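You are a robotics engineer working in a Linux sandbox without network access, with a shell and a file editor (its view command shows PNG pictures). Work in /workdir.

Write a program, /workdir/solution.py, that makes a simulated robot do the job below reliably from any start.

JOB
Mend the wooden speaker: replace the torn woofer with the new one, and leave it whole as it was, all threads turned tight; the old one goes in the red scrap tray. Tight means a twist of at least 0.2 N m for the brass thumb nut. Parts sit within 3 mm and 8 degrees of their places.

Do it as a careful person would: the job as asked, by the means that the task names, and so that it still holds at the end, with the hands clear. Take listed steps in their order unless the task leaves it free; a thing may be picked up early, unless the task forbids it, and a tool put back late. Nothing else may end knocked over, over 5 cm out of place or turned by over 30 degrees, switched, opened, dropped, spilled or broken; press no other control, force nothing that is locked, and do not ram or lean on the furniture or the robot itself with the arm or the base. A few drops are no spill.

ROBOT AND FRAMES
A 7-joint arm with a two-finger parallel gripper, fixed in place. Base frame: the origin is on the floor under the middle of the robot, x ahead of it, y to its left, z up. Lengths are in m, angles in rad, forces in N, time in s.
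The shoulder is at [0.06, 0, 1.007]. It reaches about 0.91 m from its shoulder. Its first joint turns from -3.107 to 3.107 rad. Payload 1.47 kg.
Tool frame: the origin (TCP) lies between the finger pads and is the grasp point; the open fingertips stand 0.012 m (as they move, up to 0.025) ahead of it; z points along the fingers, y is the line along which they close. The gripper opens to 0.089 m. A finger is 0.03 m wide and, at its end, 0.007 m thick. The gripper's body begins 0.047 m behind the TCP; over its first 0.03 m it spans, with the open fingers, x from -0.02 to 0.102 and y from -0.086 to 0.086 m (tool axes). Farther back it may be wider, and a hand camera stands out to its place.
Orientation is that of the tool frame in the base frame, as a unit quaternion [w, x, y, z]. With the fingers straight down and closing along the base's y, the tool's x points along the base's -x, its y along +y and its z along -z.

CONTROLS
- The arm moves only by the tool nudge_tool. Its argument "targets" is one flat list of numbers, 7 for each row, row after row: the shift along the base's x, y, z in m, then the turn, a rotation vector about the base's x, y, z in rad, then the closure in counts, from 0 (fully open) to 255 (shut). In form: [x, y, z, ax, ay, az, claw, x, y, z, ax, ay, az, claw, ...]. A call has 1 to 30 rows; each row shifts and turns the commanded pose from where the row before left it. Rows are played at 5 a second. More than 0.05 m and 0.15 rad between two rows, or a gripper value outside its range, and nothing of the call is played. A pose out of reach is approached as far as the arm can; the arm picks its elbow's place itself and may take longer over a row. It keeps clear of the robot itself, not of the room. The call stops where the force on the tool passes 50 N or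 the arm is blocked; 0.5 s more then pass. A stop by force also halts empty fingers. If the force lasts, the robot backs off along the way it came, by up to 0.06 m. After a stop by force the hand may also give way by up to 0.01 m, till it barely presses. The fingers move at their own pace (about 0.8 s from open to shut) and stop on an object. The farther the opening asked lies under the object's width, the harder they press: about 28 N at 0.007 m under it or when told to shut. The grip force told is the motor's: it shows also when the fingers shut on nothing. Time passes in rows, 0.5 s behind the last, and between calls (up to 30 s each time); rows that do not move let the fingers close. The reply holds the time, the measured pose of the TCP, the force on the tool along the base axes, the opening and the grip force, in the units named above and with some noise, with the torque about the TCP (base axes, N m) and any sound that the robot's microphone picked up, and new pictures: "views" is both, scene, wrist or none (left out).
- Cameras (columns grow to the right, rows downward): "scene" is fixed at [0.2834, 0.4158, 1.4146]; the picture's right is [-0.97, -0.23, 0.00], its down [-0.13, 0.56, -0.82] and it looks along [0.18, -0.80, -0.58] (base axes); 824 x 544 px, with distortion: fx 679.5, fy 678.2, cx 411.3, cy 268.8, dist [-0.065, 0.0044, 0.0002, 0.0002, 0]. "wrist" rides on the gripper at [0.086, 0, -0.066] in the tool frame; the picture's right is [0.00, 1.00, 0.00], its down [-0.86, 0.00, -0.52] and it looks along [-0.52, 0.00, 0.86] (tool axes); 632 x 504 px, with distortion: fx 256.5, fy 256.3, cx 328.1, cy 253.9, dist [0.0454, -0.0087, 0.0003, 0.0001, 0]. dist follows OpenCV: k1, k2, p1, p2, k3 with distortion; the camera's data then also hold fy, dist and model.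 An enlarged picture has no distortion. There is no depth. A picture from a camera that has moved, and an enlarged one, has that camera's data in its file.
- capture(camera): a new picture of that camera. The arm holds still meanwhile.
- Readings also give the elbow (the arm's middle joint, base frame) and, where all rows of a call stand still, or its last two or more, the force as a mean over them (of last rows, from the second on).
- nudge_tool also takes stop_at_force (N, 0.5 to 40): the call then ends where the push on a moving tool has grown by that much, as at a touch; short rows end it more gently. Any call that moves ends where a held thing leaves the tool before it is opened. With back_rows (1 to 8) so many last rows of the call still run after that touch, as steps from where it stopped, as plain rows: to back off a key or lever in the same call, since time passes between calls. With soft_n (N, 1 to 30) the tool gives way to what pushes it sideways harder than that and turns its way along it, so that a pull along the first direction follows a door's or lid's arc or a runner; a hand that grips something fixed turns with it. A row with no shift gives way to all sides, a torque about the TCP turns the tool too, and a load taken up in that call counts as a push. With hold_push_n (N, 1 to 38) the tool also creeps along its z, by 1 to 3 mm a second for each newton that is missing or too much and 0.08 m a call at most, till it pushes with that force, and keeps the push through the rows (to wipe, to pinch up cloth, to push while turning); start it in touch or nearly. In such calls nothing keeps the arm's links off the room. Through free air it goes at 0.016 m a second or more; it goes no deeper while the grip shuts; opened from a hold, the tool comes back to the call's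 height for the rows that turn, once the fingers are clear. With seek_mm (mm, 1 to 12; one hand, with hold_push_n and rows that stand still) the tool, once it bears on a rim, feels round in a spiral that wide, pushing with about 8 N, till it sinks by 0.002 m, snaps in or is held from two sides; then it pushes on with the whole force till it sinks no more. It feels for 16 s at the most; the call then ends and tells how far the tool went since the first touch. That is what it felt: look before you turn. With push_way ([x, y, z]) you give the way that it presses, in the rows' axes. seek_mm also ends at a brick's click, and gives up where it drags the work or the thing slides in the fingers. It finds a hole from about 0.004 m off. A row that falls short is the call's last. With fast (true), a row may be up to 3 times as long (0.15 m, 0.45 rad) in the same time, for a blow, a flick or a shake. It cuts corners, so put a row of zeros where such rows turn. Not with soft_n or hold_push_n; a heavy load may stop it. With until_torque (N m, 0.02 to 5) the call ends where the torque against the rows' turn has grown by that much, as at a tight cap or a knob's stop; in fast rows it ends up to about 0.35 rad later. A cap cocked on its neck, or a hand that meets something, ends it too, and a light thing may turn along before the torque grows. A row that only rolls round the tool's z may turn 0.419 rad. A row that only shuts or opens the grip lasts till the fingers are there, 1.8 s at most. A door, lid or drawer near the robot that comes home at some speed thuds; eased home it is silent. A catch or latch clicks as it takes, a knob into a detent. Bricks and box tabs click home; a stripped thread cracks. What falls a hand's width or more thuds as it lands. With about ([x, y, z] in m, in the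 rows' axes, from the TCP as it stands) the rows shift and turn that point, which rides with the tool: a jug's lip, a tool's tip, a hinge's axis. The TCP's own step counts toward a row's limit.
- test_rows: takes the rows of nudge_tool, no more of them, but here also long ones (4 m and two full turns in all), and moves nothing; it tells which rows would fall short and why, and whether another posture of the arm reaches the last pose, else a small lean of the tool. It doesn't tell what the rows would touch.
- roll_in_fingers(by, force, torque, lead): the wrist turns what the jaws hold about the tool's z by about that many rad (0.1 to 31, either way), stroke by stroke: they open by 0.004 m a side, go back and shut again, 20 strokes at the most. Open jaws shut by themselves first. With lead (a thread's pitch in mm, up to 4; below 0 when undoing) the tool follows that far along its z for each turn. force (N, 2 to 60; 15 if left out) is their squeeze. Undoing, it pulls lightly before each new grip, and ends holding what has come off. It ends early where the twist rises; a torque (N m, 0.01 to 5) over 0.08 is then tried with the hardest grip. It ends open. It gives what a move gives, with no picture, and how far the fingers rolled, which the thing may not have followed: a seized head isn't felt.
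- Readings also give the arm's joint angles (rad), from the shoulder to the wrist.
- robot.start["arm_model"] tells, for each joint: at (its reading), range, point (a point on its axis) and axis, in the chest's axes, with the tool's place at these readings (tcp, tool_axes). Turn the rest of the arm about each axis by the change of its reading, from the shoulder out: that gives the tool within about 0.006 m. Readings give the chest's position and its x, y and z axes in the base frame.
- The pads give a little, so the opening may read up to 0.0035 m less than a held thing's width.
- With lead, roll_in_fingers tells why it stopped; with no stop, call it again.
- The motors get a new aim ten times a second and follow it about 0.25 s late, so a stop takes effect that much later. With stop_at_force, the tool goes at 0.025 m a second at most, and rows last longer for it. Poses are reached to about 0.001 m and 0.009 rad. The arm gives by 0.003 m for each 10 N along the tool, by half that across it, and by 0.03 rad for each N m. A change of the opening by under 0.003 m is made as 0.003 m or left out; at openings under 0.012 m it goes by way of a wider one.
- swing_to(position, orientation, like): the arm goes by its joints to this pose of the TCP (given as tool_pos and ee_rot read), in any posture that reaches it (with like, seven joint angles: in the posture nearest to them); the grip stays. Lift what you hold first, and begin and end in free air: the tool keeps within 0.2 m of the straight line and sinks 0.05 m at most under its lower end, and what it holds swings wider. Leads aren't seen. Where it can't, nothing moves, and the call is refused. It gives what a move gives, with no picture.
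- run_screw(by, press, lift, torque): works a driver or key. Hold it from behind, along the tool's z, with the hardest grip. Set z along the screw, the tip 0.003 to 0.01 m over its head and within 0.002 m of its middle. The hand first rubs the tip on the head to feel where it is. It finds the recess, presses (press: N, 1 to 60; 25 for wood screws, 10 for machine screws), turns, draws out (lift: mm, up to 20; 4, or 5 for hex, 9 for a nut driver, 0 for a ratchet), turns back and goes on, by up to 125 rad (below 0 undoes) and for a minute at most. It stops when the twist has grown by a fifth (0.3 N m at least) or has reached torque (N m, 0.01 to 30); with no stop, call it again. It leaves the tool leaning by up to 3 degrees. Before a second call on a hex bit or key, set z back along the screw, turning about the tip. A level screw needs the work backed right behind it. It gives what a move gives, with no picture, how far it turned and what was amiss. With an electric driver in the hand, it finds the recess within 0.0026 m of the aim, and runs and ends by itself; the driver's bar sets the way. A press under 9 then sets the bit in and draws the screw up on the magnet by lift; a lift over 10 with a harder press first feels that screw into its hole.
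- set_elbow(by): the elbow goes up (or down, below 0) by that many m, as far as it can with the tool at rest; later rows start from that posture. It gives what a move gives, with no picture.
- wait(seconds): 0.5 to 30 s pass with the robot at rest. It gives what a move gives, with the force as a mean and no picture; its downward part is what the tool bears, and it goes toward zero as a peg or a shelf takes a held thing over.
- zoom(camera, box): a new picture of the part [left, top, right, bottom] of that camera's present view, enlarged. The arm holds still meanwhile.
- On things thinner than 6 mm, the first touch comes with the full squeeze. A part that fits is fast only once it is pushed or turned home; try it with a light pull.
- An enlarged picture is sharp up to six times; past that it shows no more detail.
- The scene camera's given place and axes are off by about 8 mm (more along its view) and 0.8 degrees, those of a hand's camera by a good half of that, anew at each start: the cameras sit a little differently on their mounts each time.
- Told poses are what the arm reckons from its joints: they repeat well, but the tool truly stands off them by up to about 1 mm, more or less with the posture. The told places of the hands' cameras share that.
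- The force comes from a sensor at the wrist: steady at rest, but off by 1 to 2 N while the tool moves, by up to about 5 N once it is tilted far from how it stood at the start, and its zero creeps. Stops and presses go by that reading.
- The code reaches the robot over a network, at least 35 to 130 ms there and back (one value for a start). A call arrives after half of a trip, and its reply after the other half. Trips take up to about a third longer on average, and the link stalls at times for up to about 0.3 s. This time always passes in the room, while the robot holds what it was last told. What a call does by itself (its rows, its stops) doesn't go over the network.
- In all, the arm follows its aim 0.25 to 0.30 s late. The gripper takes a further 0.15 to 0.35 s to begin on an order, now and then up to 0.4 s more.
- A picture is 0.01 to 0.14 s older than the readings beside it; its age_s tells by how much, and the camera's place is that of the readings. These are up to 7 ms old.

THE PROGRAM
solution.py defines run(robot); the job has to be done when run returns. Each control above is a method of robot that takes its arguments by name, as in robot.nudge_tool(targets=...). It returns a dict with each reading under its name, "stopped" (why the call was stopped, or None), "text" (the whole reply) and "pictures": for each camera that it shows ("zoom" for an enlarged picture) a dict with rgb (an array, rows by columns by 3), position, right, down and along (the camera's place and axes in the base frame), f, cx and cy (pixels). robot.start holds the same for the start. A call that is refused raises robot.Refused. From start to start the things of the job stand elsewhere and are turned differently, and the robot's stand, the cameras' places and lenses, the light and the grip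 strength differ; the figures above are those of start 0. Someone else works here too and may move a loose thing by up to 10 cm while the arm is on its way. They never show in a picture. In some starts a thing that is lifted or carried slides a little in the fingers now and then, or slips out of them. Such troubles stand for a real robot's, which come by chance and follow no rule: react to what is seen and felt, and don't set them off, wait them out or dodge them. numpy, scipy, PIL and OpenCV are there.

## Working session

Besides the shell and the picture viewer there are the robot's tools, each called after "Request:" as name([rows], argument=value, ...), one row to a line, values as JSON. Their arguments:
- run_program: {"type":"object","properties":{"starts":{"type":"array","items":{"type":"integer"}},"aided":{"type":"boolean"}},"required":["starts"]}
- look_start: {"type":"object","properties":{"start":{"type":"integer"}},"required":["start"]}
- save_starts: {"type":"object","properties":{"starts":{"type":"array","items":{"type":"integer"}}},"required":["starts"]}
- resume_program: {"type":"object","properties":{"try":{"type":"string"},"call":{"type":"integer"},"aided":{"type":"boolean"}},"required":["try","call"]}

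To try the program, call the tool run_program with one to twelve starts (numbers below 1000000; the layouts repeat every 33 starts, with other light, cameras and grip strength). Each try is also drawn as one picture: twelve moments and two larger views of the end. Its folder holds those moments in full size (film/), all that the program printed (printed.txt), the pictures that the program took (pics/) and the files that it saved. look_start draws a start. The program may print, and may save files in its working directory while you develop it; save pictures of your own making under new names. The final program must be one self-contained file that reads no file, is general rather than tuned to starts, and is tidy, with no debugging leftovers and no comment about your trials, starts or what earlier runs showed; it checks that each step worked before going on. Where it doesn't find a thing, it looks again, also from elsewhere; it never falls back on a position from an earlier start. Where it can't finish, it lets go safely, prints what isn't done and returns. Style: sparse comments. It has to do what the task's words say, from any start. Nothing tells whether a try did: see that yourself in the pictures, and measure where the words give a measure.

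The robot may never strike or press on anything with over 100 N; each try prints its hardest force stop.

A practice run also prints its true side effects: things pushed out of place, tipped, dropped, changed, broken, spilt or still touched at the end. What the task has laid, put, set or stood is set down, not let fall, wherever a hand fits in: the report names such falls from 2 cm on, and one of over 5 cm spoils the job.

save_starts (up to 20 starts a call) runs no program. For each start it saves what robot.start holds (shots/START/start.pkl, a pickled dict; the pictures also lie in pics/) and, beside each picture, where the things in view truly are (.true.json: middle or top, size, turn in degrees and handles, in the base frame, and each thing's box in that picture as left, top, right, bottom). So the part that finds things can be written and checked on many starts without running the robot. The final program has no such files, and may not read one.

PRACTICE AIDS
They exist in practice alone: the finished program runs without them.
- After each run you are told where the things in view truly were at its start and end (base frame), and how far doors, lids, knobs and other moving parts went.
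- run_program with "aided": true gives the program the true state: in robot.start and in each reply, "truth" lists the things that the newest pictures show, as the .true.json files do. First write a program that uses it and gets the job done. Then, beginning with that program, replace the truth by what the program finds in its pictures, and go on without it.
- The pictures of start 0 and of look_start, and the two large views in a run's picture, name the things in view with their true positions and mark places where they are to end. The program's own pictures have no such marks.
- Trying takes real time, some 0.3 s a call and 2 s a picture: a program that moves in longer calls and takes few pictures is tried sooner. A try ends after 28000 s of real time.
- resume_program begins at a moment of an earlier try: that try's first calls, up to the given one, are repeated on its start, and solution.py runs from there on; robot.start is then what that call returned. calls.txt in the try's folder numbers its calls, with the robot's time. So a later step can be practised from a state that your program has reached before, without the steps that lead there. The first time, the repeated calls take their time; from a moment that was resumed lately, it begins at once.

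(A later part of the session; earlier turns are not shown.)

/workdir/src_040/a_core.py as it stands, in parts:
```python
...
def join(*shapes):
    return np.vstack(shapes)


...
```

Request:
run_program(starts=[156,157,159,162], aided=true)

```text
start 156: the program ran to its end; ended at 1094 s after 583 calls; force stops 0; side effects: none; picture: runs/041_start156/film.png
truly, at the start (base frame, m): speaker cabinet middle [0.54, 0.088, 0.796], turned -92.0 degrees; woofer middle [0.681, -0.181, 0.774], turned -171.0 degrees; clamp ring middle [0.542, 0.124, 0.832], turned -92.0 degrees; brass thumb nut middle [0.473, 0.127, 0.845], turned -92.0 degrees; brass thumb nut middle [0.611, 0.122, 0.845], turned -92.0 degrees; red terminal cap middle [0.521, 0.047, 0.836], turned -92.0 degrees; black terminal cap middle [0.557, 0.046, 0.836], turned -92.0 degrees; wire guard middle [0.54, 0.088, 0.852], turned -92.0 degrees; torn woofer middle [0.541, 0.108, 0.806], turned -92.0 degrees; scrap tray top [0.732, 0.046, 0.744], turned 94.0 degrees
truly, at the end (base frame, m): speaker cabinet middle [0.54, 0.088, 0.796], turned -92.0 degrees; woofer middle [0.542, 0.108, 0.806], turned -92.0 degrees; clamp ring middle [0.543, 0.124, 0.832], turned -93.0 degrees; brass thumb nut middle [0.473, 0.127, 0.845], turned 133.0 degrees; brass thumb nut middle [0.611, 0.122, 0.845], turned 58.0 degrees; red terminal cap middle [0.521, 0.047, 0.836], turned -72.0 degrees; black terminal cap middle [0.557, 0.046, 0.836], turned -92.0 degrees; wire guard middle [0.54, 0.088, 0.852], turned -92.0 degrees; torn woofer middle [0.733, 0.046, 0.778], turned -85.0 degrees; scrap tray top [0.732, 0.046, 0.744], turned 94.0 degrees; red scrap tray middle [0.732, 0.046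, 0.755], turned 94.0 degrees

start 157: the program ran to its end; ended at 1280 s after 641 calls; force stops 0; side effects: none; picture: runs/041_start157/film.png
truly, at the start (base frame, m): speaker cabinet middle [0.645, 0.123, 0.796], turned -44.0 degrees; woofer middle [0.742, 0.317, 0.774], turned -115.0 degrees; clamp ring middle [0.619, 0.148, 0.832], turned -44.0 degrees; brass thumb nut middle [0.571, 0.099, 0.845], turned -44.0 degrees; brass thumb nut middle [0.668, 0.197, 0.845], turned -44.0 degrees; red terminal cap middle [0.662, 0.081, 0.836], turned -44.0 degrees; black terminal cap middle [0.688, 0.106, 0.836], turned -44.0 degrees; wire guard middle [0.645, 0.123, 0.852], turned -44.0 degrees; torn woofer middle [0.631, 0.137, 0.806], turned -44.0 degrees; scrap tray top [0.569, 0.435, 0.744], turned -45.0 degrees
truly, at the end (base frame, m): speaker cabinet middle [0.645, 0.123, 0.796], turned -44.0 degrees; woofer middle [0.63, 0.137, 0.806], turned -44.0 degrees; clamp ring middle [0.619, 0.147, 0.832], turned -44.0 degrees; brass thumb nut middle [0.571, 0.098, 0.845], turned -54.0 degrees; brass thumb nut middle [0.667, 0.197, 0.845], turned -39.0 degrees; red terminal cap middle [0.662, 0.081, 0.836], turned -86.0 degrees; black terminal cap middle [0.687, 0.106, 0.836], turned 6.0 degrees; wire guard middle [0.645, 0.123, 0.852], turned -44.0 degrees; torn woofer middle [0.569, 0.436, 0.778], turned -45.0 degrees; scrap tray top [0.569, 0.435, 0.744], turned -45.0 degrees; red scrap tray middle [0.569, 0.435, 0.755], turned -45.0 degrees; body sleeve middle [0.997, -0.035, 0.775], turned -45.0 degrees
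the clamp ring did not come along; trying again
the torn woofer did not come along; trying again

start 159: the program ran to its end; ended at 1051 s after 548 calls; force stops 0; side effects: none; picture: runs/041_start159/film.png
truly, at the start (base frame, m): speaker cabinet middle [0.627, -0.067, 0.796], turned -50.0 degrees; woofer middle [0.861, 0.047, 0.774], turned -87.0 degrees; clamp ring middle [0.604, -0.039, 0.832], turned -50.0 degrees; brass thumb nut middle [0.551, -0.083, 0.845], turned -50.0 degrees; brass thumb nut middle [0.657, 0.005, 0.845], turned -50.0 degrees; red terminal cap middle [0.64, -0.111, 0.836], turned -50.0 degrees; black terminal cap middle [0.667, -0.088, 0.836], turned -50.0 degrees; wire guard middle [0.627, -0.067, 0.852], turned -50.0 degrees; torn woofer middle [0.614, -0.052, 0.806], turned -50.0 degrees; scrap tray top [0.605, 0.258, 0.744], turned -45.0 degrees
truly, at the end (base frame, m): speaker cabinet middle [0.627, -0.067, 0.796], turned -50.0 degrees; woofer middle [0.615, -0.052, 0.806], turned -50.0 degrees; clamp ring middle [0.604, -0.039, 0.832], turned -50.0 degrees; brass thumb nut middle [0.55, -0.083, 0.845], turned -180.0 degrees; brass thumb nut middle [0.657, 0.005, 0.845], turned -58.0 degrees; red terminal cap middle [0.639, -0.11, 0.836], turned -50.0 degrees; black terminal cap middle [0.667, -0.088, 0.836], turned -50.0 degrees; wire guard middle [0.627, -0.067, 0.852], turned -50.0 degrees; torn woofer middle [0.605, 0.258, 0.778], turned -45.0 degrees; scrap tray top [0.605, 0.258, 0.744], turned -45.0 degrees; red scrap tray middle [0.605, 0.258, 0.755], turned -45.0 degrees

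start 162: the program ran to its end; ended at 1109 s after 651 calls; force stops 0; side effects: none; picture: runs/041_start162/film.png
truly, at the start (base frame, m): speaker cabinet middle [0.227, 0.368, 0.796], turned -6.0 degrees; woofer middle [0.553, 0.396, 0.774], turned -92.0 degrees; clamp ring middle [0.191, 0.372, 0.832], turned -6.0 degrees; brass thumb nut middle [0.183, 0.304, 0.845], turned -6.0 degrees; brass thumb nut middle [0.198, 0.441, 0.845], turned -6.0 degrees; red terminal cap middle [0.266, 0.346, 0.836], turned -6.0 degrees; black terminal cap middle [0.27, 0.382, 0.836], turned -6.0 degrees; wire guard middle [0.227, 0.368, 0.852], turned -6.0 degrees; torn woofer middle [0.207, 0.37, 0.806], turned -6.0 degrees; scrap tray top [0.383, 0.594, 0.744], turned -20.0 degrees
truly, at the end (base frame, m): speaker cabinet middle [0.226, 0.368, 0.796], turned -6.0 degrees; woofer middle [0.207, 0.371, 0.806], turned -6.0 degrees; clamp ring middle [0.19, 0.372, 0.832], turned -7.0 degrees; brass thumb nut middle [0.183, 0.303, 0.845], turned 36.0 degrees; brass thumb nut middle [0.198, 0.44, 0.845], turned -140.0 degrees; red terminal cap middle [0.266, 0.346, 0.836], turned -2.0 degrees; black terminal cap middle [0.27, 0.381, 0.836], turned -2.0 degrees; wire guard middle [0.226, 0.368, 0.852], turned -6.0 degrees; torn woofer middle [0.384, 0.595, 0.778], turned -21.0 degrees; scrap tray top [0.383, 0.594, 0.744], turned -20.0 degrees; red scrap tray middle [0.383, 0.594, 0.755], turned -20.0 degrees
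the thumb nut does not go into its place; trying again
```

```bash
cd /workdir && python - <<'E'
for s in (156,157,159,162):
    L=[l.split() for l in open(f'runs/040_start{s}/calls.txt')]
    ab={'nudge_tool':'n','wait':'w','zoom':'Z','capture':'C','set_elbow':'e','swing_to':'S','roll_in_fingers':'R'}
    st=''.join(ab[l[3]] for l in L)
    print(s)
    for i in range(0,len(st),100): print('%4d'%(i+1),' '.join(st[j:j+10] for j in range(i,min(i+100,len(st)),10)))
E
ls runs/040_start162/pics | head -5; ls runs/040_start162/pics | wc -l
```

```text
156
   1 nneCnCnCnC nCnwZnwZnn wZnwZnwZCn nCnnnnnnCn nnnnwCCnnn ZnnnnnnZnn nnnwCCnnnZ nnnnnnnnnZ nnnnnwCCnn nnZnnnnnnn
 101 nnnnnnnnnn nnnnnnnnnn nnnnnnnnen ZnnnnnnwCC nnnnnZnnnn nnnnnnnnnn nnnnnnnnnn nnnnnnnnnn ZnnnnnwCCn nnZnnnnnnZ
 201 nnnnnwZCnw CCnnZnnnnn nZnnnnnwZC nwZCnwCCnw ZCnnZnnnnn nnnnnwZnwC nwCnwCnwZn wZnwZnwCCn wZCnnZnnwZ nwCnwCnwCn
 301 wZnwZnwZnw CCnwZCnenn nZnnnnnnnn ZnnnnnnZnw CCnwZCnnnZ nnnnnnnnnZ nnnnnnnZnw CCnwZCnnZn nnnnnnnnnn nnZnnnnnnn
 401 nZnnnnZnnn nZnnnnnnnZ nnnnnnZnnn nnnnnnnnnn nnnnnnnnnn nnnnnnnnnn ZnwCCnwZCn nZnnnnnnnZ nnnnZnnnnZ nnnnnZnnnn
 501 nnnnnZnnnn nnnZnnnnnn nnnnnnnnnn nnnnnnnnnn nnnnnZnnnn ZnnnnRnnZn nnZnnRnnZn nZnnRnnZnw CCnwZCnnnZ nnnnnnnZnn
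 601 nnnnnnnZnw CCnwZCnnZn nnnnnnZnZn nnnnnnnZnn nnnnnZnnnn nnZnnnnnnn nZnnnnnnnn Znnnnnnnnn ZnwCCnwZCn nCnnnnnnnn
 701 nwZnwCnnwC nwCnwZnwZn wZnwCCnwZC nnCnnnnnnn nCnnnnnnnn Cn
157
   1 nSneCnCnCn CneCnewZnw ZnnewZnwZn wZCnnCnnnn nnnCnnnnnn wCCnnZnnnn nnZnnnnnwC CnnnZnnnnn nnZnnnnnwC CnnZnnnnnn
 101 nnnnnnnnnn nnnnnnnnnn nnnnnnnnnn nnnZnnnnnw CCnnZnnnnn nnnnnnnnnn nnnnnnnnnn nnnnnnnnnn ZnnnnnwCCn nnnZnnnnnn
 201 nnnnenZnnn nnnwZCnwCC nnZnnnnnnn ZnnnnnwZCn wZCnwCCnwZ CnnZnnnnnn nZnnnnnwZC nnnnZnnnnn nnZnnnnnnn nnZnwCCnew
 301 ZCnnnnnnZn nnnnnnnnnn nnnZnnnnnn ZnwCCnwZCn nnZnnnnnnn nnnnZnnnnn nnnnnnnnnn nnnnnnnnnn nnnnnnnZnw CCnwZCnnZn
 401 nnnnnnnZnn nnnnnnnnnn nnnnnnnnnn nnnnnnnnnn ZnnnZnnRnn ZnnZnnRnnZ nnnZnnnnRn nZnwCCnwZC nnZnnnnnnn nZnnnnnnnn
 501 nZnwCCnwZC nnZnnnnnnn nnnwCnwZnw ZnwZnwZnwZ nwZnwCCnwZ CnnnZnnnnn nnnnnZnnnn nnnnnZnwCC nwZCnnCnnn nnnnnnnnCn
 601 nnnnnCn
159
   1 nSneCnCnCn CneCnnewZn wZnnwZnwZn wZCnnCnnnn nnnCnnnnnw CCnnZnnnnn nnnZnnnnnw CCnnZnnnnn nnZnnnnnwC CnnnZnnnnn
 101 nnnnnnnnnn nnnnnnnnnn nnnnnnnnnn nnZnnnnnwC CnnZnnnnnn nnnnnnnnnn nnnnnnnnnn nnnnnnZnnn nnwCCnnnnZ nnnnnnnwZn
 201 wCnwCnwCnw ZnwZnwZnwC CnnZnnnnnn ZnnnnnwZCn wCCnnZnnnn nnnnCnnnnn wZCnwZCnwC CnwZCnnZnn nnnnnnnnwZ nwCnwCnwCn
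 301 wZnwZnwZnw CCnwZCnnZn nnnnnnenZn nnnnnSnwZC nnZnnnnnnn nnnwZnwCnw CnwCnwZnwZ nwZnwCCnwZ CnnZnwZnwC nwCnwCnwZn
 401 wZnwZnwCCn wZCnnZnnnn nnnnnCnnnn nnnnnZnwCC nwZCnnZnnn nnnnnnZnnn nnnnnnZnwC CnwZCnnnnZ nnnnnnnnnn nnnnnwCnwZ
 501 nwZnwZnwZn wZnwZnwCCn wZCnnZnnnn nnnZnnnnnn nnnnnnnnnn nnnnnnnnnn nnnZnwCCnw ZCnnnZnnnn nnnnnnnnnZ nnnnnnnnnn
 601 nnnnnnnnnn nnnnnnnnnZ nnZnnnnRnn ZnnZnnRnnZ nnZnnnRnnZ nwCCnwZCnn ZnnnnnnnnZ nnnnnnnnnZ nwCCnwZCnn Znnnnnnnnn
 701 nnnZnnnnnn nnnZnwCCnw ZCnnCnnnnn nnnnCnnnnn nnnCn
162
   1 nSneCneCne CneCnCnwZn wZnnwZnwZn wZCnnCnnnn nnnnnwZnwC nwCnwCnwCn ewCnwCnwZC nnnnCnnnnn nCnnnnnwCC nnZnnnnnnZ
 101 nnnnnwCCnn nZnnnnnnnn nZnnnnnwCC nnZnnnnnnn nnnnnnnnnn nnnnnnnnnn nnnnnnnnwZ nwZnwZnwZn wZnwZnwZnn nnnnnnnnnn
 201 nnennnnnnw ZnewZnwZnw ZnwZnwZnwZ CnwCCnnnnZ nnnnnnnnnn nnnnnnnnnn nnnnnnnnnn nnnnZnnnnn wCCnnZnnnn nnCnnnnnwZ
 301 CnwCCnnZnn nnnnnnnCnn nnnewZCnwZ CnwCCnwZCn nnnZnnnnnn nnnCnnnnnn nZnwCCnwZC nnZnnnnnnn nnCnnnnnnn ZnwCCnwZCn
 401 nZnnnnnnnn wZnwZnwZnw ZneCnCnCne CnCnnCnenC nwZnwZnnwZ nwZnwZnwZn wZnwZnwZnw ZnwZnwZnwZ nwZnwZnnen nnnnnnnnnn
 501 nnnnnnwZnn wZnwZnwZnw ZnwZnnnnnn nnnennnnnn wZnwZnwZnw ZnwZnwZnwC CnewZCnnZn nnnnnnnnnZ nnnnnnnnnn nnnnnnnnnn
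 601 nnnnnnnnZn wCCnwZCnnZ nnnnnnnnnn Znnnnnnnnn nnnnnnnnnn nnnnnnnnnn ZnenZnnnnR nnZnnZnnRn nZnenZnnnn RnnZnwCCnw
 701 ZCnnZnnnnn nnZnnnnnnn nZnwCCnwZC nnZnnnnnnn Znnnnnnnnn ZnwCCnwZCn nCnnnnnnnn nCnnnnnnCn
000_scene.json
000_scene.png
000_wrist.json
000_wrist.png
006_wrist.json
334
```

```bash
cd /workdir && cp solution.py final_041.py && cat > solution.py <<'E'
def run(robot):
    s = robot.start
    print("stopped:", s["stopped"], "| opening", s["gripper_width"], "| force", s["ft_force"], "|", [l for l in s["text"].splitlines() if "heard" in l])
E
```

```text
(no output)
```

Request:
resume_program(try="040_start162", call=42)

```text
start 162: the program ran to its end; ended at 73 s after 0 calls; force stops 0; side effects: none; picture: runs/042_start162/film.png
truly, at the start (base frame, m): speaker cabinet middle [0.227, 0.368, 0.796], turned -6.0 degrees; woofer middle [0.553, 0.396, 0.774], turned -92.0 degrees; clamp ring middle [0.191, 0.372, 0.832], turned -6.0 degrees; brass thumb nut middle [0.183, 0.304, 0.845], turned -6.0 degrees; brass thumb nut middle [0.198, 0.441, 0.845], turned -6.0 degrees; red terminal cap middle [0.266, 0.346, 0.836], turned -6.0 degrees; black terminal cap middle [0.27, 0.382, 0.836], turned -6.0 degrees; wire guard middle [0.227, 0.368, 0.852], turned -6.0 degrees; torn woofer middle [0.207, 0.37, 0.806], turned -6.0 degrees; scrap tray top [0.383, 0.594, 0.744], turned -20.0 degrees
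truly, at the end (base frame, m): speaker cabinet middle [0.227, 0.368, 0.796], turned -6.0 degrees; woofer middle [0.553, 0.396, 0.774], turned -92.0 degrees; clamp ring middle [0.191, 0.372, 0.832], turned -6.0 degrees; brass thumb nut middle [0.183, 0.304, 0.845], turned -6.0 degrees; brass thumb nut middle [0.198, 0.441, 0.845], turned -6.0 degrees; red terminal cap middle [0.266, 0.346, 0.836], turned -6.0 degrees; black terminal cap middle [0.27, 0.382, 0.836], turned -6.0 degrees; wire guard middle [0.227, 0.368, 0.853], turned -6.0 degrees; torn woofer middle [0.207, 0.37, 0.806], turned -6.0 degrees; scrap tray top [0.383, 0.594, 0.744], turned -20.0 degrees; red scrap tray middle [0.383, 0.594, 0.755], turned -20.0 degrees
stopped: stopped in row 5: the held thing left the tool; the commanded pose is now the measured one | opening 0.0 | force [0.2, 0.0, 0.6] | []
```

Request:
resume_program(try="040_start162", call=165)

```text
start 162: the program ran to its end; ended at 331 s after 0 calls; force stops 0; side effects: sp nut1 is still touched; picture: runs/043_start162/film.png
truly, at the start (base frame, m): speaker cabinet middle [0.227, 0.368, 0.796], turned -6.0 degrees; woofer middle [0.553, 0.396, 0.774], turned -92.0 degrees; clamp ring middle [0.191, 0.372, 0.832], turned -6.0 degrees; brass thumb nut middle [0.183, 0.304, 0.845], turned -6.0 degrees; brass thumb nut middle [0.198, 0.441, 0.845], turned -6.0 degrees; red terminal cap middle [0.266, 0.346, 0.836], turned -6.0 degrees; black terminal cap middle [0.27, 0.382, 0.836], turned -6.0 degrees; wire guard middle [0.227, 0.368, 0.852], turned -6.0 degrees; torn woofer middle [0.207, 0.37, 0.806], turned -6.0 degrees; scrap tray top [0.383, 0.594, 0.744], turned -20.0 degrees
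truly, at the end (base frame, m): speaker cabinet middle [0.226, 0.368, 0.796], turned -6.0 degrees; woofer middle [0.553, 0.396, 0.774], turned -92.0 degrees; clamp ring middle [0.191, 0.372, 0.832], turned -6.0 degrees; brass thumb nut middle [0.183, 0.304, 0.845], turned -6.0 degrees; brass thumb nut middle [-0.041, 0.569, 0.787], turned -93.0 degrees; red terminal cap middle [0.424, 0.345, 0.749], turned -20.0 degrees; black terminal cap middle [-0.041, 0.649, 0.749], turned 30.0 degrees; wire guard middle [0.135, 0.601, 0.768], turned -10.0 degrees; torn woofer middle [0.207, 0.37, 0.806], turned -6.0 degrees; scrap tray top [0.383, 0.594, 0.744], turned -20.0 degrees; blue channel board middle [-0.163, 0.55, 0.756], turned 0.0 degrees; needle meter middle [-0.17, 0.655, 0.751], turned 0.0 degrees; green channel board middle [-0.227, 0.55, 0.756], turned 0.0 degrees; red scrap tray middle [0.383, 0.594, 0.755], turned -20.0 degrees
stopped: None | opening 0.026 | force [0.3, 0.0, -0.3] | []
```

Request:
resume_program(try="040_start159", call=285)

```text
start 159: the program ran to its end; ended at 572 s after 0 calls; force stops 0; side effects: none; picture: runs/044_start159/film.png
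truly, at the start (base frame, m): speaker cabinet middle [0.627, -0.067, 0.796], turned -50.0 degrees; woofer middle [0.861, 0.047, 0.774], turned -87.0 degrees; clamp ring middle [0.604, -0.039, 0.832], turned -50.0 degrees; brass thumb nut middle [0.551, -0.083, 0.845], turned -50.0 degrees; brass thumb nut middle [0.657, 0.005, 0.845], turned -50.0 degrees; red terminal cap middle [0.64, -0.111, 0.836], turned -50.0 degrees; black terminal cap middle [0.667, -0.088, 0.836], turned -50.0 degrees; wire guard middle [0.627, -0.067, 0.852], turned -50.0 degrees; torn woofer middle [0.614, -0.052, 0.806], turned -50.0 degrees; scrap tray top [0.605, 0.258, 0.744], turned -45.0 degrees
truly, at the end (base frame, m): speaker cabinet middle [0.627, -0.067, 0.796], turned -50.0 degrees; woofer middle [0.858, 0.047, 0.774], turned -87.0 degrees; clamp ring middle [0.466, 0.1, 0.746], turned -41.0 degrees; brass thumb nut middle [0.686, 0.135, 0.747], turned -115.0 degrees; brass thumb nut middle [0.726, 0.086, 0.747], turned -21.0 degrees; red terminal cap middle [0.475, 0.516, 0.749], turned 0.0 degrees; black terminal cap middle [0.531, 0.452, 0.749], turned 0.0 degrees; wire guard middle [0.375, 0.366, 0.768], turned 40.0 degrees; torn woofer middle [0.604, 0.259, 0.778], turned -45.0 degrees; scrap tray top [0.605, 0.258, 0.744], turned -45.0 degrees; speaker leaflet middle [0.889, 0.37, 0.873], turned -43.0 degrees; red scrap tray middle [0.605, 0.258, 0.755], turned -45.0 degrees; body sleeve middle [1.032, -0.212, 0.775], turned -45.0 degrees; cream knob middle [1.124, -0.191, 0.748], turned -45.0 degrees
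stopped: stopped in row 4: the held thing left the tool; the commanded pose is now the measured one | opening 0.0 | force [0.6, 0.0, -1.4] | []
```

Request:
resume_program(try="040_start156", call=252)

```text
start 156: the program ran to its end; ended at 502 s after 0 calls; force stops 0; side effects: none; picture: runs/045_start156/film.png
truly, at the start (base frame, m): speaker cabinet middle [0.54, 0.088, 0.796], turned -92.0 degrees; woofer middle [0.681, -0.181, 0.774], turned -171.0 degrees; clamp ring middle [0.542, 0.124, 0.832], turned -92.0 degrees; brass thumb nut middle [0.473, 0.127, 0.845], turned -92.0 degrees; brass thumb nut middle [0.611, 0.122, 0.845], turned -92.0 degrees; red terminal cap middle [0.521, 0.047, 0.836], turned -92.0 degrees; black terminal cap middle [0.557, 0.046, 0.836], turned -92.0 degrees; wire guard middle [0.54, 0.088, 0.852], turned -92.0 degrees; torn woofer middle [0.541, 0.108, 0.806], turned -92.0 degrees; scrap tray top [0.732, 0.046, 0.744], turned 94.0 degrees
truly, at the end (base frame, m): speaker cabinet middle [0.54, 0.088, 0.796], turned -92.0 degrees; woofer middle [0.691, -0.179, 0.774], turned -168.0 degrees; brass thumb nut middle [0.674, 0.269, 0.747], turned -93.0 degrees; brass thumb nut middle [0.719, 0.195, 0.747], turned 114.0 degrees; red terminal cap middle [0.606, 0.29, 0.749], turned -10.0 degrees; wire guard middle [0.49, -0.185, 0.768], turned -90.0 degrees; torn woofer middle [0.732, 0.046, 0.778], turned -86.0 degrees; scrap tray top [0.732, 0.046, 0.744], turned 94.0 degrees; body sleeve middle [0.68, -0.38, 0.775], turned -90.0 degrees; red scrap tray middle [0.732, 0.046, 0.755], turned 94.0 degrees; speaker leaflet middle [0.952, -0.019, 0.873], turned -99.0 degrees; mesh head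 middle [0.677, -0.475, 0.771], turned -90.0 degrees
stopped: stopped in row 1: the held thing left the tool; the commanded pose is now the measured one | opening 0.0 | force [0.3, 0.2, 0.3] | []
```

```bash
cd /workdir && cp final_041.py solution.py && wc -l solution.py
```

```text
1932 solution.py
```

```bash
cd /workdir && sed -n '158,212p' runs/040_start162/calls.txt | tr '\n' ';'; echo; tail -8 runs/043_start162/calls.txt | tr '\n' ';'; echo; ls runs/040_start162/pics | grep png | sed -n '22,45p' | tr '\n' ' '; python - <<'E'
import glob, cv2, numpy as np
fs=[f for f in sorted(glob.glob('/workdir/runs/040_start162/pics/*.png')) if 130<=int(f.split('/')[-1][:3])<=232]
ims=[]
for f in fs[:15]:
    im=cv2.resize(cv2.imread(f),(300,240)); cv2.putText(im,f.split('/')[-1],(4,16),0,0.55,(0,255,255),2); ims.append(im)
while len(ims)%5: ims.append(np.zeros_like(ims[0]))
cv2.imwrite('/tmp/m162.png',np.vstack([np.hstack(ims[i:i+5]) for i in range(0,len(ims),5)]))
E
```

```text
158 310.0 s nudge_tool;159 314.4 s nudge_tool;160 315.7 s nudge_tool;161 317.3 s nudge_tool;162 319.4 s nudge_tool;163 321.2 s nudge_tool;164 325.9 s nudge_tool;165 328.2 s nudge_tool;166 329.5 s nudge_tool;167 330.9 s nudge_tool;168 334.2 s nudge_tool;169 335.3 s wait;170 335.3 s zoom;171 339.2 s nudge_tool;172 340.2 s wait;173 340.3 s zoom;174 344.7 s nudge_tool;175 345.7 s wait;176 345.8 s zoom;177 350.6 s nudge_tool;178 351.6 s wait;179 351.7 s zoom;180 358.4 s nudge_tool;181 359.4 s wait;182 359.4 s zoom;183 364.9 s nudge_tool;184 365.9 s wait;185 365.9 s zoom;186 367.8 s nudge_tool;187 368.8 s wait;188 368.8 s zoom;189 385.1 s nudge_tool;190 390.1 s nudge_tool;191 390.9 s nudge_tool;192 391.7 s nudge_tool;193 392.4 s nudge_tool;194 393.2 s nudge_tool;195 395.5 s nudge_tool;196 396.3 s nudge_tool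;197 397.0 s nudge_tool;198 398.4 s nudge_tool;199 401.2 s nudge_tool;200 412.3 s nudge_tool;201 419.0 s nudge_tool;202 420.0 s nudge_tool;203 421.1 s set_elbow;204 425.8 s nudge_tool;205 428.8 s nudge_tool;206 430.4 s nudge_tool;207 431.9 s nudge_tool;208 433.3 s nudge_tool;209 437.3 s nudge_tool;210 438.4 s wait;211 438.4 s zoom;212 442.1 s nudge_tool;
158 311.0 s nudge_tool;159 315.1 s nudge_tool;160 316.5 s nudge_tool;161 318.0 s nudge_tool;162 320.2 s nudge_tool;163 321.9 s nudge_tool;164 326.7 s nudge_tool;165 330.5 s nudge_tool;
087_zoom.png 088_wrist.png 093_wrist.png 102_wrist.png 110_wrist.png 111_wrist.png 114_zoom.png 122_zoom.png 130_wrist.png 131_wrist.png 136_zoom.png 147_zoom.png 155_wrist.png 156_wrist.png 159_zoom.png 202_zoom.png 205_zoom.png 208_zoom.png 211_zoom.png 215_zoom.png 218_zoom.png 221_zoom.png 247_zoom.png 251_zoom.png 
```

View /tmp/m162.png

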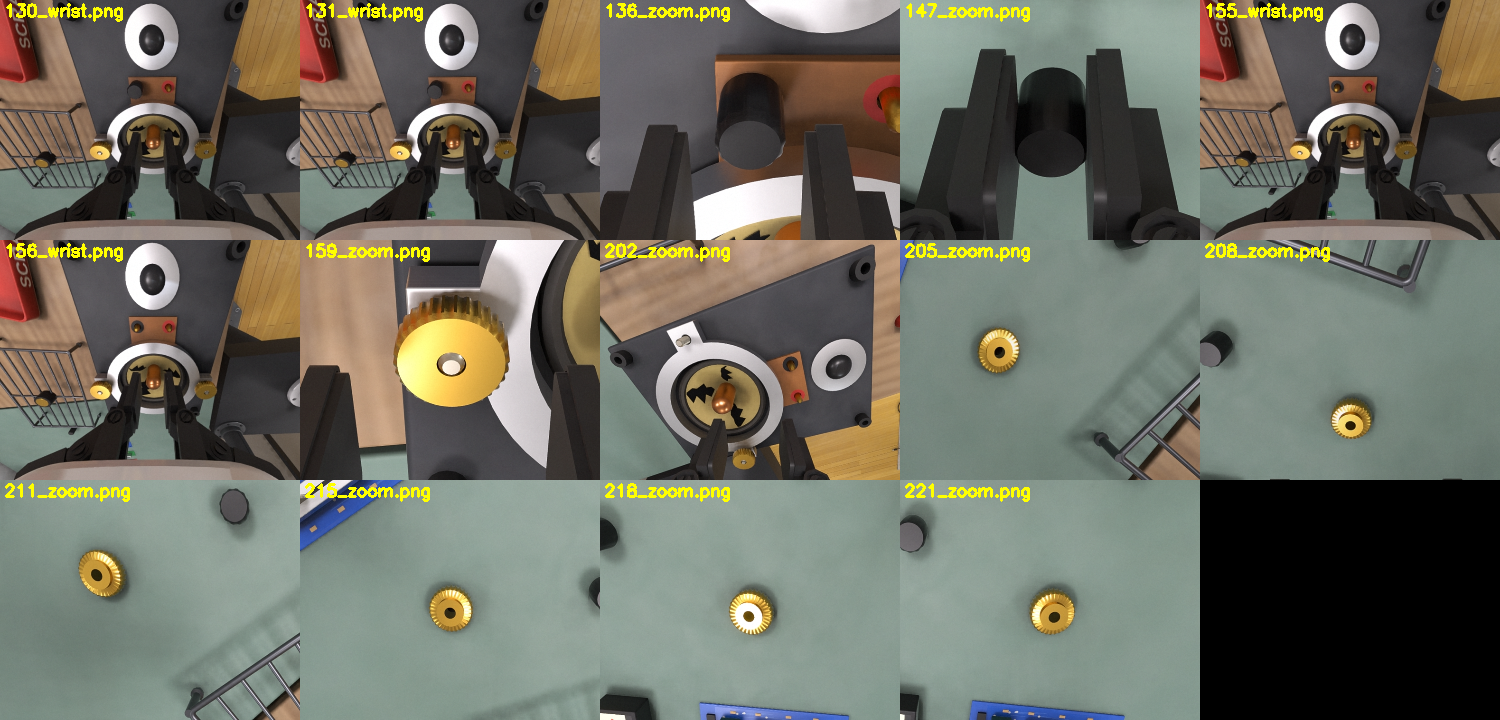

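Request:
run_program(starts=[165,166,167,168,169,170,171,172,173,174,175,176], aided=false)

```text
start 165: the program ran to its end; ended at 1090 s after 558 calls; force stops 0; side effects: none; picture: runs/046_start165/film.png
truly, at the start (base frame, m): speaker cabinet middle [0.344, -0.394, 0.796], turned -88.0 degrees; woofer middle [0.614, -0.434, 0.774], turned -86.0 degrees; clamp ring middle [0.343, -0.358, 0.832], turned -88.0 degrees; brass thumb nut middle [0.274, -0.36, 0.845], turned -88.0 degrees; brass thumb nut middle [0.412, -0.356, 0.845], turned -88.0 degrees; red terminal cap middle [0.327, -0.437, 0.836], turned -88.0 degrees; black terminal cap middle [0.363, -0.436, 0.836], turned -88.0 degrees; wire guard middle [0.344, -0.394, 0.852], turned -88.0 degrees; torn woofer middle [0.344, -0.375, 0.806], turned -88.0 degrees; scrap tray top [0.56, -0.145, 0.744], turned -90.0 degrees; red scrap tray middle [0.56, -0.145, 0.755], turned -90.0 degrees
truly, at the end (base frame, m): speaker cabinet middle [0.344, -0.394, 0.796], turned -88.0 degrees; woofer middle [0.344, -0.375, 0.806], turned -88.0 degrees; clamp ring middle [0.344, -0.358, 0.832], turned -89.0 degrees; brass thumb nut middle [0.274, -0.36, 0.845], turned 145.0 degrees; brass thumb nut middle [0.412, -0.356, 0.845], turned -112.0 degrees; red terminal cap middle [0.327, -0.436, 0.836], turned -88.0 degrees; black terminal cap middle [0.363, -0.435, 0.836], turned -94.0 degrees; wire guard middle [0.344, -0.394, 0.852], turned -88.0 degrees; torn woofer middle [0.56, -0.145, 0.778], turned -90.0 degrees; scrap tray top [0.56, -0.145, 0.744], turned -90.0 degrees; red scrap tray middle [0.56, -0.145, 0.755], turned -90.0 degrees

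start 166: the program ran to its end; ended at 1137 s after 574 calls; force stops 0; side effects: none; picture: runs/046_start166/film.png
truly, at the start (base frame, m): speaker cabinet middle [0.594, 0.079, 0.796], turned -43.0 degrees; woofer middle [0.864, 0.179, 0.774], turned -115.0 degrees; clamp ring middle [0.568, 0.104, 0.832], turned -43.0 degrees; brass thumb nut middle [0.521, 0.053, 0.845], turned -43.0 degrees; brass thumb nut middle [0.615, 0.154, 0.845], turned -43.0 degrees; red terminal cap middle [0.613, 0.037, 0.836], turned -43.0 degrees; black terminal cap middle [0.637, 0.064, 0.836], turned -43.0 degrees; wire guard middle [0.594, 0.079, 0.852], turned -43.0 degrees; torn woofer middle [0.58, 0.092, 0.806], turned -43.0 degrees; scrap tray top [0.569, 0.364, 0.744], turned -45.0 degrees
truly, at the end (base frame, m): speaker cabinet middle [0.594, 0.079, 0.796], turned -43.0 degrees; woofer middle [0.58, 0.092, 0.806], turned -43.0 degrees; clamp ring middle [0.568, 0.103, 0.832], turned -43.0 degrees; brass thumb nut middle [0.52, 0.052, 0.845], turned -55.0 degrees; brass thumb nut middle [0.614, 0.154, 0.845], turned -93.0 degrees; red terminal cap middle [0.612, 0.037, 0.836], turned 120.0 degrees; black terminal cap middle [0.637, 0.064, 0.836], turned -24.0 degrees; wire guard middle [0.594, 0.079, 0.852], turned -43.0 degrees; torn woofer middle [0.569, 0.364, 0.778], turned -45.0 degrees; scrap tray top [0.569, 0.364, 0.744], turned -45.0 degrees; red scrap tray middle [0.569, 0.364, 0.755], turned -45.0 degrees

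start 167: the program ran to its end; ended at 1107 s after 593 calls; force stops 0; side effects: none; picture: runs/046_start167/film.png
truly, at the start (base frame, m): speaker cabinet middle [0.663, 0.144, 0.796], turned -45.0 degrees; woofer middle [0.843, 0.012, 0.774], turned 23.0 degrees; clamp ring middle [0.637, 0.169, 0.832], turned -45.0 degrees; brass thumb nut middle [0.588, 0.12, 0.845], turned -45.0 degrees; brass thumb nut middle [0.685, 0.218, 0.845], turned -45.0 degrees; red terminal cap middle [0.68, 0.101, 0.836], turned -45.0 degrees; black terminal cap middle [0.705, 0.127, 0.836], turned -45.0 degrees; wire guard middle [0.663, 0.144, 0.852], turned -45.0 degrees; torn woofer middle [0.649, 0.157, 0.806], turned -45.0 degrees; scrap tray top [0.498, 0.364, 0.744], turned -45.0 degrees; blue channel board middle [0.238, 0.61, 0.756], turned -45.0 degrees; green channel board middle [0.193, 0.656, 0.756], turned -45.0 degrees; red scrap tray middle [0.498, 0.364, 0.755], turned -45.0 degrees; needle meter middle [0.307, 0.689, 0.751], turned -45.0 degrees
truly, at the end (base frame, m): speaker cabinet middle [0.662, 0.144, 0.796], turned -45.0 degrees; woofer middle [0.649, 0.157, 0.806], turned -45.0 degrees; clamp ring middle [0.637, 0.169, 0.832], turned -45.0 degrees; brass thumb nut middle [0.588, 0.12, 0.845], turned 40.0 degrees; brass thumb nut middle [0.685, 0.218, 0.845], turned -35.0 degrees; red terminal cap middle [0.68, 0.101, 0.836], turned -56.0 degrees; black terminal cap middle [0.705, 0.127, 0.836], turned 10.0 degrees; wire guard middle [0.662, 0.144, 0.852], turned -45.0 degrees; torn woofer middle [0.499, 0.364, 0.778], turned -45.0 degrees; scrap tray top [0.498, 0.364, 0.744], turned -45.0 degrees; speaker leaflet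 middle [0.754, 0.433, 0.873], turned -37.0 degrees; red scrap tray middle [0.498, 0.364, 0.755], turned -45.0 degrees; body sleeve middle [0.926, -0.106, 0.775], turned -45.0 degrees

start 168: the program ran to its end; ended at 1285 s after 642 calls; force stops 0; side effects: none; picture: runs/046_start168/film.png
truly, at the start (base frame, m): speaker cabinet middle [0.589, 0.055, 0.796], turned -41.0 degrees; woofer middle [0.839, 0.168, 0.774], turned 29.0 degrees; clamp ring middle [0.562, 0.079, 0.832], turned -41.0 degrees; brass thumb nut middle [0.517, 0.027, 0.845], turned -41.0 degrees; brass thumb nut middle [0.607, 0.131, 0.845], turned -41.0 degrees; red terminal cap middle [0.609, 0.014, 0.836], turned -41.0 degrees; black terminal cap middle [0.633, 0.041, 0.836], turned -41.0 degrees; wire guard middle [0.589, 0.055, 0.852], turned -41.0 degrees; torn woofer middle [0.574, 0.068, 0.806], turned -41.0 degrees; scrap tray top [0.64, 0.294, 0.744], turned -45.0 degrees
truly, at the end (base frame, m): speaker cabinet middle [0.588, 0.055, 0.796], turned -41.0 degrees; woofer middle [0.574, 0.069, 0.806], turned -41.0 degrees; clamp ring middle [0.562, 0.079, 0.832], turned -42.0 degrees; brass thumb nut middle [0.516, 0.027, 0.845], turned -50.0 degrees; brass thumb nut middle [0.607, 0.131, 0.845], turned 132.0 degrees; red terminal cap middle [0.608, 0.014, 0.836], turned -47.0 degrees; black terminal cap middle [0.632, 0.041, 0.836], turned -36.0 degrees; wire guard middle [0.588, 0.055, 0.852], turned -41.0 degrees; torn woofer middle [0.64, 0.294, 0.778], turned -45.0 degrees; scrap tray top [0.64, 0.294, 0.744], turned -45.0 degrees; red scrap tray middle [0.64, 0.294, 0.755], turned -45.0 degrees
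the thumb nut is not where it was; trying again

start 169: the program ran to its end; ended at 1162 s after 621 calls; force stops 0; side effects: none; picture: runs/046_start169/film.png
truly, at the start (base frame, m): speaker cabinet middle [0.442, 0.134, 0.796], turned -45.0 degrees; woofer middle [0.696, 0.072, 0.774], turned 120.0 degrees; clamp ring middle [0.417, 0.16, 0.832], turned -45.0 degrees; brass thumb nut middle [0.368, 0.111, 0.845], turned -45.0 degrees; brass thumb nut middle [0.466, 0.208, 0.845], turned -45.0 degrees; red terminal cap middle [0.459, 0.091, 0.836], turned -45.0 degrees; black terminal cap middle [0.485, 0.117, 0.836], turned -45.0 degrees; wire guard middle [0.442, 0.134, 0.852], turned -45.0 degrees; torn woofer middle [0.429, 0.148, 0.806], turned -45.0 degrees; scrap tray top [0.499, 0.364, 0.744], turned -45.0 degrees; blue channel board middle [0.238, 0.61, 0.756], turned -45.0 degrees; green channel board middle [0.193, 0.655, 0.756], turned -45.0 degrees; needle meter middle [0.308, 0.689, 0.751], turned -45.0 degrees; yellow fader cap middle [0.257, 0.725, 0.746], turned -45.0 degrees; red scrap tray middle [0.499, 0.364, 0.755], turned -45.0 degrees
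truly, at the end (base frame, m): speaker cabinet middle [0.442, 0.134, 0.796], turned -45.0 degrees; woofer middle [0.428, 0.148, 0.806], turned -45.0 degrees; clamp ring middle [0.417, 0.16, 0.832], turned -45.0 degrees; brass thumb nut middle [0.368, 0.111, 0.845], turned -68.0 degrees; brass thumb nut middle [0.465, 0.208, 0.845], turned -43.0 degrees; red terminal cap middle [0.459, 0.091, 0.836], turned -45.0 degrees; black terminal cap middle [0.484, 0.117, 0.836], turned -45.0 degrees; wire guard middle [0.442, 0.134, 0.852], turned -45.0 degrees; torn woofer middle [0.499, 0.365, 0.778], turned -45.0 degrees; scrap tray top [0.499, 0.364, 0.744], turned -45.0 degrees; red scrap tray middle [0.499, 0.364, 0.755], turned -45.0 degrees
the hand was stopped on its way (stopped in row 24: the held thing left the tool; the commanded pose is now the measured one); trying again
the thumb nut does not go into its place; trying again

start 170: the program ran to its end; ended at 1356 s after 666 calls; force stops 0; side effects: none; picture: runs/046_start170/film.png
truly, at the start (base frame, m): speaker cabinet middle [0.573, 0.089, 0.796], turned -39.0 degrees; woofer middle [0.875, 0.101, 0.774], turned -156.0 degrees; clamp ring middle [0.545, 0.112, 0.832], turned -39.0 degrees; brass thumb nut middle [0.502, 0.058, 0.845], turned -39.0 degrees; brass thumb nut middle [0.588, 0.166, 0.845], turned -39.0 degrees; red terminal cap middle [0.594, 0.049, 0.836], turned -39.0 degrees; black terminal cap middle [0.617, 0.077, 0.836], turned -39.0 degrees; wire guard middle [0.573, 0.089, 0.852], turned -39.0 degrees; torn woofer middle [0.558, 0.101, 0.806], turned -39.0 degrees; scrap tray top [0.64, 0.294, 0.744], turned -45.0 degrees; red scrap tray middle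 [0.64, 0.294, 0.755], turned -45.0 degrees
truly, at the end (base frame, m): speaker cabinet middle [0.572, 0.089, 0.796], turned -39.0 degrees; woofer middle [0.557, 0.102, 0.806], turned -39.0 degrees; clamp ring middle [0.544, 0.112, 0.832], turned -39.0 degrees; brass thumb nut middle [0.501, 0.057, 0.845], turned -51.0 degrees; brass thumb nut middle [0.587, 0.165, 0.845], turned 81.0 degrees; red terminal cap middle [0.594, 0.049, 0.836], turned -44.0 degrees; black terminal cap middle [0.617, 0.077, 0.836], turned 3.0 degrees; wire guard middle [0.572, 0.089, 0.852], turned -39.0 degrees; torn woofer middle [0.64, 0.294, 0.778], turned -45.0 degrees; red scrap tray middle [0.64, 0.294, 0.755], turned -45.0 degrees
the thumb nut is not where it was; trying again

start 171: the program ran to its end; ended at 1264 s after 675 calls; force stops 0; side effects: none; picture: runs/046_start171/film.png
truly, at the start (base frame, m): speaker cabinet middle [0.536, 0.113, 0.796], turned -56.0 degrees; woofer middle [0.787, -0.051, 0.774], turned 107.0 degrees; clamp ring middle [0.516, 0.143, 0.832], turned -56.0 degrees; brass thumb nut middle [0.459, 0.104, 0.845], turned -56.0 degrees; brass thumb nut middle [0.573, 0.181, 0.845], turned -56.0 degrees; red terminal cap middle [0.545, 0.068, 0.836], turned -56.0 degrees; black terminal cap middle [0.574, 0.088, 0.836], turned -56.0 degrees; wire guard middle [0.536, 0.113, 0.852], turned -56.0 degrees; torn woofer middle [0.525, 0.129, 0.806], turned -56.0 degrees; scrap tray top [0.675, 0.274, 0.744], turned -60.0 degrees; red scrap tray middle [0.675, 0.274, 0.755], turned -60.0 degrees
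truly, at the end (base frame, m): speaker cabinet middle [0.536, 0.113, 0.796], turned -56.0 degrees; woofer middle [0.525, 0.129, 0.806], turned -56.0 degrees; clamp ring middle [0.516, 0.143, 0.832], turned -56.0 degrees; brass thumb nut middle [0.458, 0.104, 0.845], turned -108.0 degrees; brass thumb nut middle [0.572, 0.182, 0.845], turned -75.0 degrees; red terminal cap middle [0.544, 0.068, 0.836], turned -41.0 degrees; black terminal cap middle [0.574, 0.088, 0.836], turned -50.0 degrees; wire guard middle [0.536, 0.113, 0.852], turned -56.0 degrees; torn woofer middle [0.675, 0.275, 0.778], turned -60.0 degrees; red scrap tray middle [0.675, 0.274, 0.755], turned -60.0 degrees
the red cap is not where it was; trying again

start 172: the program ran to its end; ended at 1181 s after 591 calls; force stops 0; side effects: none; picture: runs/046_start172/film.png
truly, at the start (base frame, m): speaker cabinet middle [0.606, 0.048, 0.796], turned -44.0 degrees; woofer middle [0.831, 0.188, 0.774], turned 43.0 degrees; clamp ring middle [0.581, 0.073, 0.832], turned -44.0 degrees; brass thumb nut middle [0.532, 0.024, 0.845], turned -44.0 degrees; brass thumb nut middle [0.629, 0.122, 0.845], turned -44.0 degrees; red terminal cap middle [0.624, 0.006, 0.836], turned -44.0 degrees; black terminal cap middle [0.649, 0.031, 0.836], turned -44.0 degrees; wire guard middle [0.606, 0.048, 0.852], turned -44.0 degrees; torn woofer middle [0.592, 0.062, 0.806], turned -44.0 degrees; scrap tray top [0.64, 0.294, 0.744], turned -45.0 degrees; red scrap tray middle [0.64, 0.294, 0.755], turned -45.0 degrees; blue channel board middle [0.38, 0.54, 0.756], turned -45.0 degrees; green channel board middle [0.334, 0.585, 0.756], turned -45.0 degrees
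truly, at the end (base frame, m): speaker cabinet middle [0.606, 0.048, 0.796], turned -44.0 degrees; woofer middle [0.592, 0.062, 0.806], turned -44.0 degrees; clamp ring middle [0.58, 0.073, 0.832], turned -45.0 degrees; brass thumb nut middle [0.532, 0.024, 0.845], turned -74.0 degrees; brass thumb nut middle [0.628, 0.122, 0.845], turned 125.0 degrees; red terminal cap middle [0.623, 0.006, 0.836], turned -33.0 degrees; black terminal cap middle [0.649, 0.032, 0.836], turned -21.0 degrees; wire guard middle [0.606, 0.048, 0.852], turned -44.0 degrees; torn woofer middle [0.64, 0.294, 0.778], turned -45.0 degrees; scrap tray top [0.64, 0.294, 0.744], turned -45.0 degrees; red scrap tray middle [0.64, 0.294, 0.755], turned -45.0 degrees
the hand was stopped on its way (stopped in row 5: the held thing left the tool; the commanded pose is now the measured one); trying again

start 173: the program ran to its end; ended at 1255 s after 645 calls; force stops 0; side effects: none; picture: runs/046_start173/film.png
truly, at the start (base frame, m): speaker cabinet middle [0.674, 0.044, 0.796], turned -42.0 degrees; woofer middle [0.918, 0.083, 0.774], turned 162.0 degrees; clamp ring middle [0.647, 0.067, 0.832], turned -42.0 degrees; brass thumb nut middle [0.602, 0.016, 0.845], turned -42.0 degrees; brass thumb nut middle [0.693, 0.119, 0.845], turned -42.0 degrees; red terminal cap middle [0.694, 0.002, 0.836], turned -42.0 degrees; black terminal cap middle [0.718, 0.029, 0.836], turned -42.0 degrees; wire guard middle [0.674, 0.044, 0.852], turned -42.0 degrees; torn woofer middle [0.66, 0.056, 0.806], turned -42.0 degrees; scrap tray top [0.64, 0.364, 0.744], turned -45.0 degrees; red scrap tray middle [0.64, 0.364, 0.755], turned -45.0 degrees; blue channel board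 middle [0.38, 0.61, 0.756], turned -45.0 degrees; green channel board middle [0.334, 0.656, 0.756], turned -45.0 degrees; needle meter middle [0.449, 0.69, 0.751], turned -45.0 degrees
truly, at the end (base frame, m): speaker cabinet middle [0.674, 0.043, 0.796], turned -41.0 degrees; woofer middle [0.66, 0.056, 0.806], turned -42.0 degrees; clamp ring middle [0.647, 0.067, 0.832], turned -42.0 degrees; brass thumb nut middle [0.601, 0.015, 0.845], turned -167.0 degrees; brass thumb nut middle [0.693, 0.119, 0.845], turned -95.0 degrees; red terminal cap middle [0.694, 0.002, 0.836], turned -43.0 degrees; black terminal cap middle [0.717, 0.029, 0.836], turned 0.0 degrees; wire guard middle [0.674, 0.043, 0.852], turned -41.0 degrees; torn woofer middle [0.64, 0.364, 0.778], turned -45.0 degrees; scrap tray top [0.64, 0.364, 0.744], turned -45.0 degrees; red scrap tray middle [0.64, 0.364, 0.755], turned -45.0 degrees
the thumb nut is not where it was; trying again

start 174: the program ran to its end; ended at 1103 s after 564 calls; force stops 0; side effects: none; picture: runs/046_start174/film.png
truly, at the start (base frame, m): speaker cabinet middle [0.617, 0.042, 0.796], turned -44.0 degrees; woofer middle [0.861, 0.12, 0.774], turned 58.0 degrees; clamp ring middle [0.591, 0.068, 0.832], turned -44.0 degrees; brass thumb nut middle [0.543, 0.018, 0.845], turned -44.0 degrees; brass thumb nut middle [0.639, 0.117, 0.845], turned -44.0 degrees; red terminal cap middle [0.634, 0.0, 0.836], turned -44.0 degrees; black terminal cap middle [0.659, 0.026, 0.836], turned -44.0 degrees; wire guard middle [0.617, 0.042, 0.852], turned -44.0 degrees; torn woofer middle [0.603, 0.056, 0.806], turned -44.0 degrees; scrap tray top [0.64, 0.294, 0.744], turned -45.0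 degrees
truly, at the end (base frame, m): speaker cabinet middle [0.616, 0.042, 0.796], turned -45.0 degrees; woofer middle [0.602, 0.056, 0.806], turned -45.0 degrees; clamp ring middle [0.59, 0.068, 0.832], turned -44.0 degrees; brass thumb nut middle [0.541, 0.018, 0.845], turned -81.0 degrees; brass thumb nut middle [0.638, 0.117, 0.845], turned -50.0 degrees; red terminal cap middle [0.633, 0.0, 0.836], turned -45.0 degrees; black terminal cap middle [0.658, 0.026, 0.836], turned -33.0 degrees; wire guard middle [0.616, 0.042, 0.852], turned -45.0 degrees; torn woofer middle [0.64, 0.294, 0.778], turned -45.0 degrees; scrap tray top [0.64, 0.294, 0.744], turned -45.0 degrees; red scrap tray middle [0.64, 0.294, 0.755], turned -45.0 degrees

start 175: the program ran to its end; ended at 1141 s after 590 calls; force stops 0; side effects: none; picture: runs/046_start175/film.png
truly, at the start (base frame, m): speaker cabinet middle [0.584, 0.2, 0.796], turned -51.0 degrees; woofer middle [0.792, 0.057, 0.774], turned 173.0 degrees; clamp ring middle [0.562, 0.228, 0.832], turned -51.0 degrees; brass thumb nut middle [0.508, 0.185, 0.845], turned -51.0 degrees; brass thumb nut middle [0.616, 0.271, 0.845], turned -51.0 degrees; red terminal cap middle [0.597, 0.156, 0.836], turned -51.0 degrees; black terminal cap middle [0.625, 0.178, 0.836], turned -51.0 degrees; wire guard middle [0.584, 0.2, 0.852], turned -51.0 degrees; torn woofer middle [0.572, 0.215, 0.806], turned -51.0 degrees; scrap tray top [0.604, 0.47, 0.744], turned -45.0 degrees; red scrap tray middle [0.604, 0.47, 0.755], turned -45.0 degrees
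truly, at the end (base frame, m): speaker cabinet middle [0.584, 0.2, 0.796], turned -51.0 degrees; woofer middle [0.571, 0.215, 0.806], turned -52.0 degrees; clamp ring middle [0.562, 0.228, 0.832], turned -51.0 degrees; brass thumb nut middle [0.507, 0.185, 0.845], turned -14.0 degrees; brass thumb nut middle [0.615, 0.271, 0.845], turned -94.0 degrees; red terminal cap middle [0.596, 0.156, 0.836], turned -10.0 degrees; black terminal cap middle [0.624, 0.178, 0.836], turned -37.0 degrees; wire guard middle [0.584, 0.2, 0.852], turned -51.0 degrees; torn woofer middle [0.604, 0.471, 0.778], turned -45.0 degrees; scrap tray top [0.604, 0.47, 0.744], turned -45.0 degrees; red scrap tray middle [0.604, 0.47, 0.755], turned -45.0 degrees

start 176: the program ran to its end; ended at 1165 s after 629 calls; force stops 0; side effects: none; picture: runs/046_start176/film.png
truly, at the start (base frame, m): speaker cabinet middle [0.607, 0.118, 0.796], turned -50.0 degrees; woofer middle [0.792, 0.292, 0.774], turned 172.0 degrees; clamp ring middle [0.584, 0.146, 0.832], turned -50.0 degrees; brass thumb nut middle [0.532, 0.101, 0.845], turned -50.0 degrees; brass thumb nut middle [0.637, 0.19, 0.845], turned -50.0 degrees; red terminal cap middle [0.621, 0.075, 0.836], turned -50.0 degrees; black terminal cap middle [0.648, 0.098, 0.836], turned -50.0 degrees; wire guard middle [0.607, 0.118, 0.852], turned -50.0 degrees; torn woofer middle [0.595, 0.133, 0.806], turned -50.0 degrees; scrap tray top [0.569, 0.435, 0.744], turned -45.0 degrees
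truly, at the end (base frame, m): speaker cabinet middle [0.607, 0.118, 0.796], turned -50.0 degrees; woofer middle [0.594, 0.132, 0.806], turned -50.0 degrees; clamp ring middle [0.584, 0.145, 0.832], turned -50.0 degrees; brass thumb nut middle [0.531, 0.101, 0.845], turned -157.0 degrees; brass thumb nut middle [0.636, 0.19, 0.845], turned -42.0 degrees; red terminal cap middle [0.62, 0.074, 0.836], turned -50.0 degrees; black terminal cap middle [0.648, 0.098, 0.836], turned 82.0 degrees; wire guard middle [0.607, 0.118, 0.852], turned -50.0 degrees; torn woofer middle [0.57, 0.435, 0.778], turned -45.0 degrees; scrap tray top [0.569, 0.435, 0.744], turned -45.0 degrees; red scrap tray middle [0.569, 0.435, 0.755], turned -45.0 degrees
```

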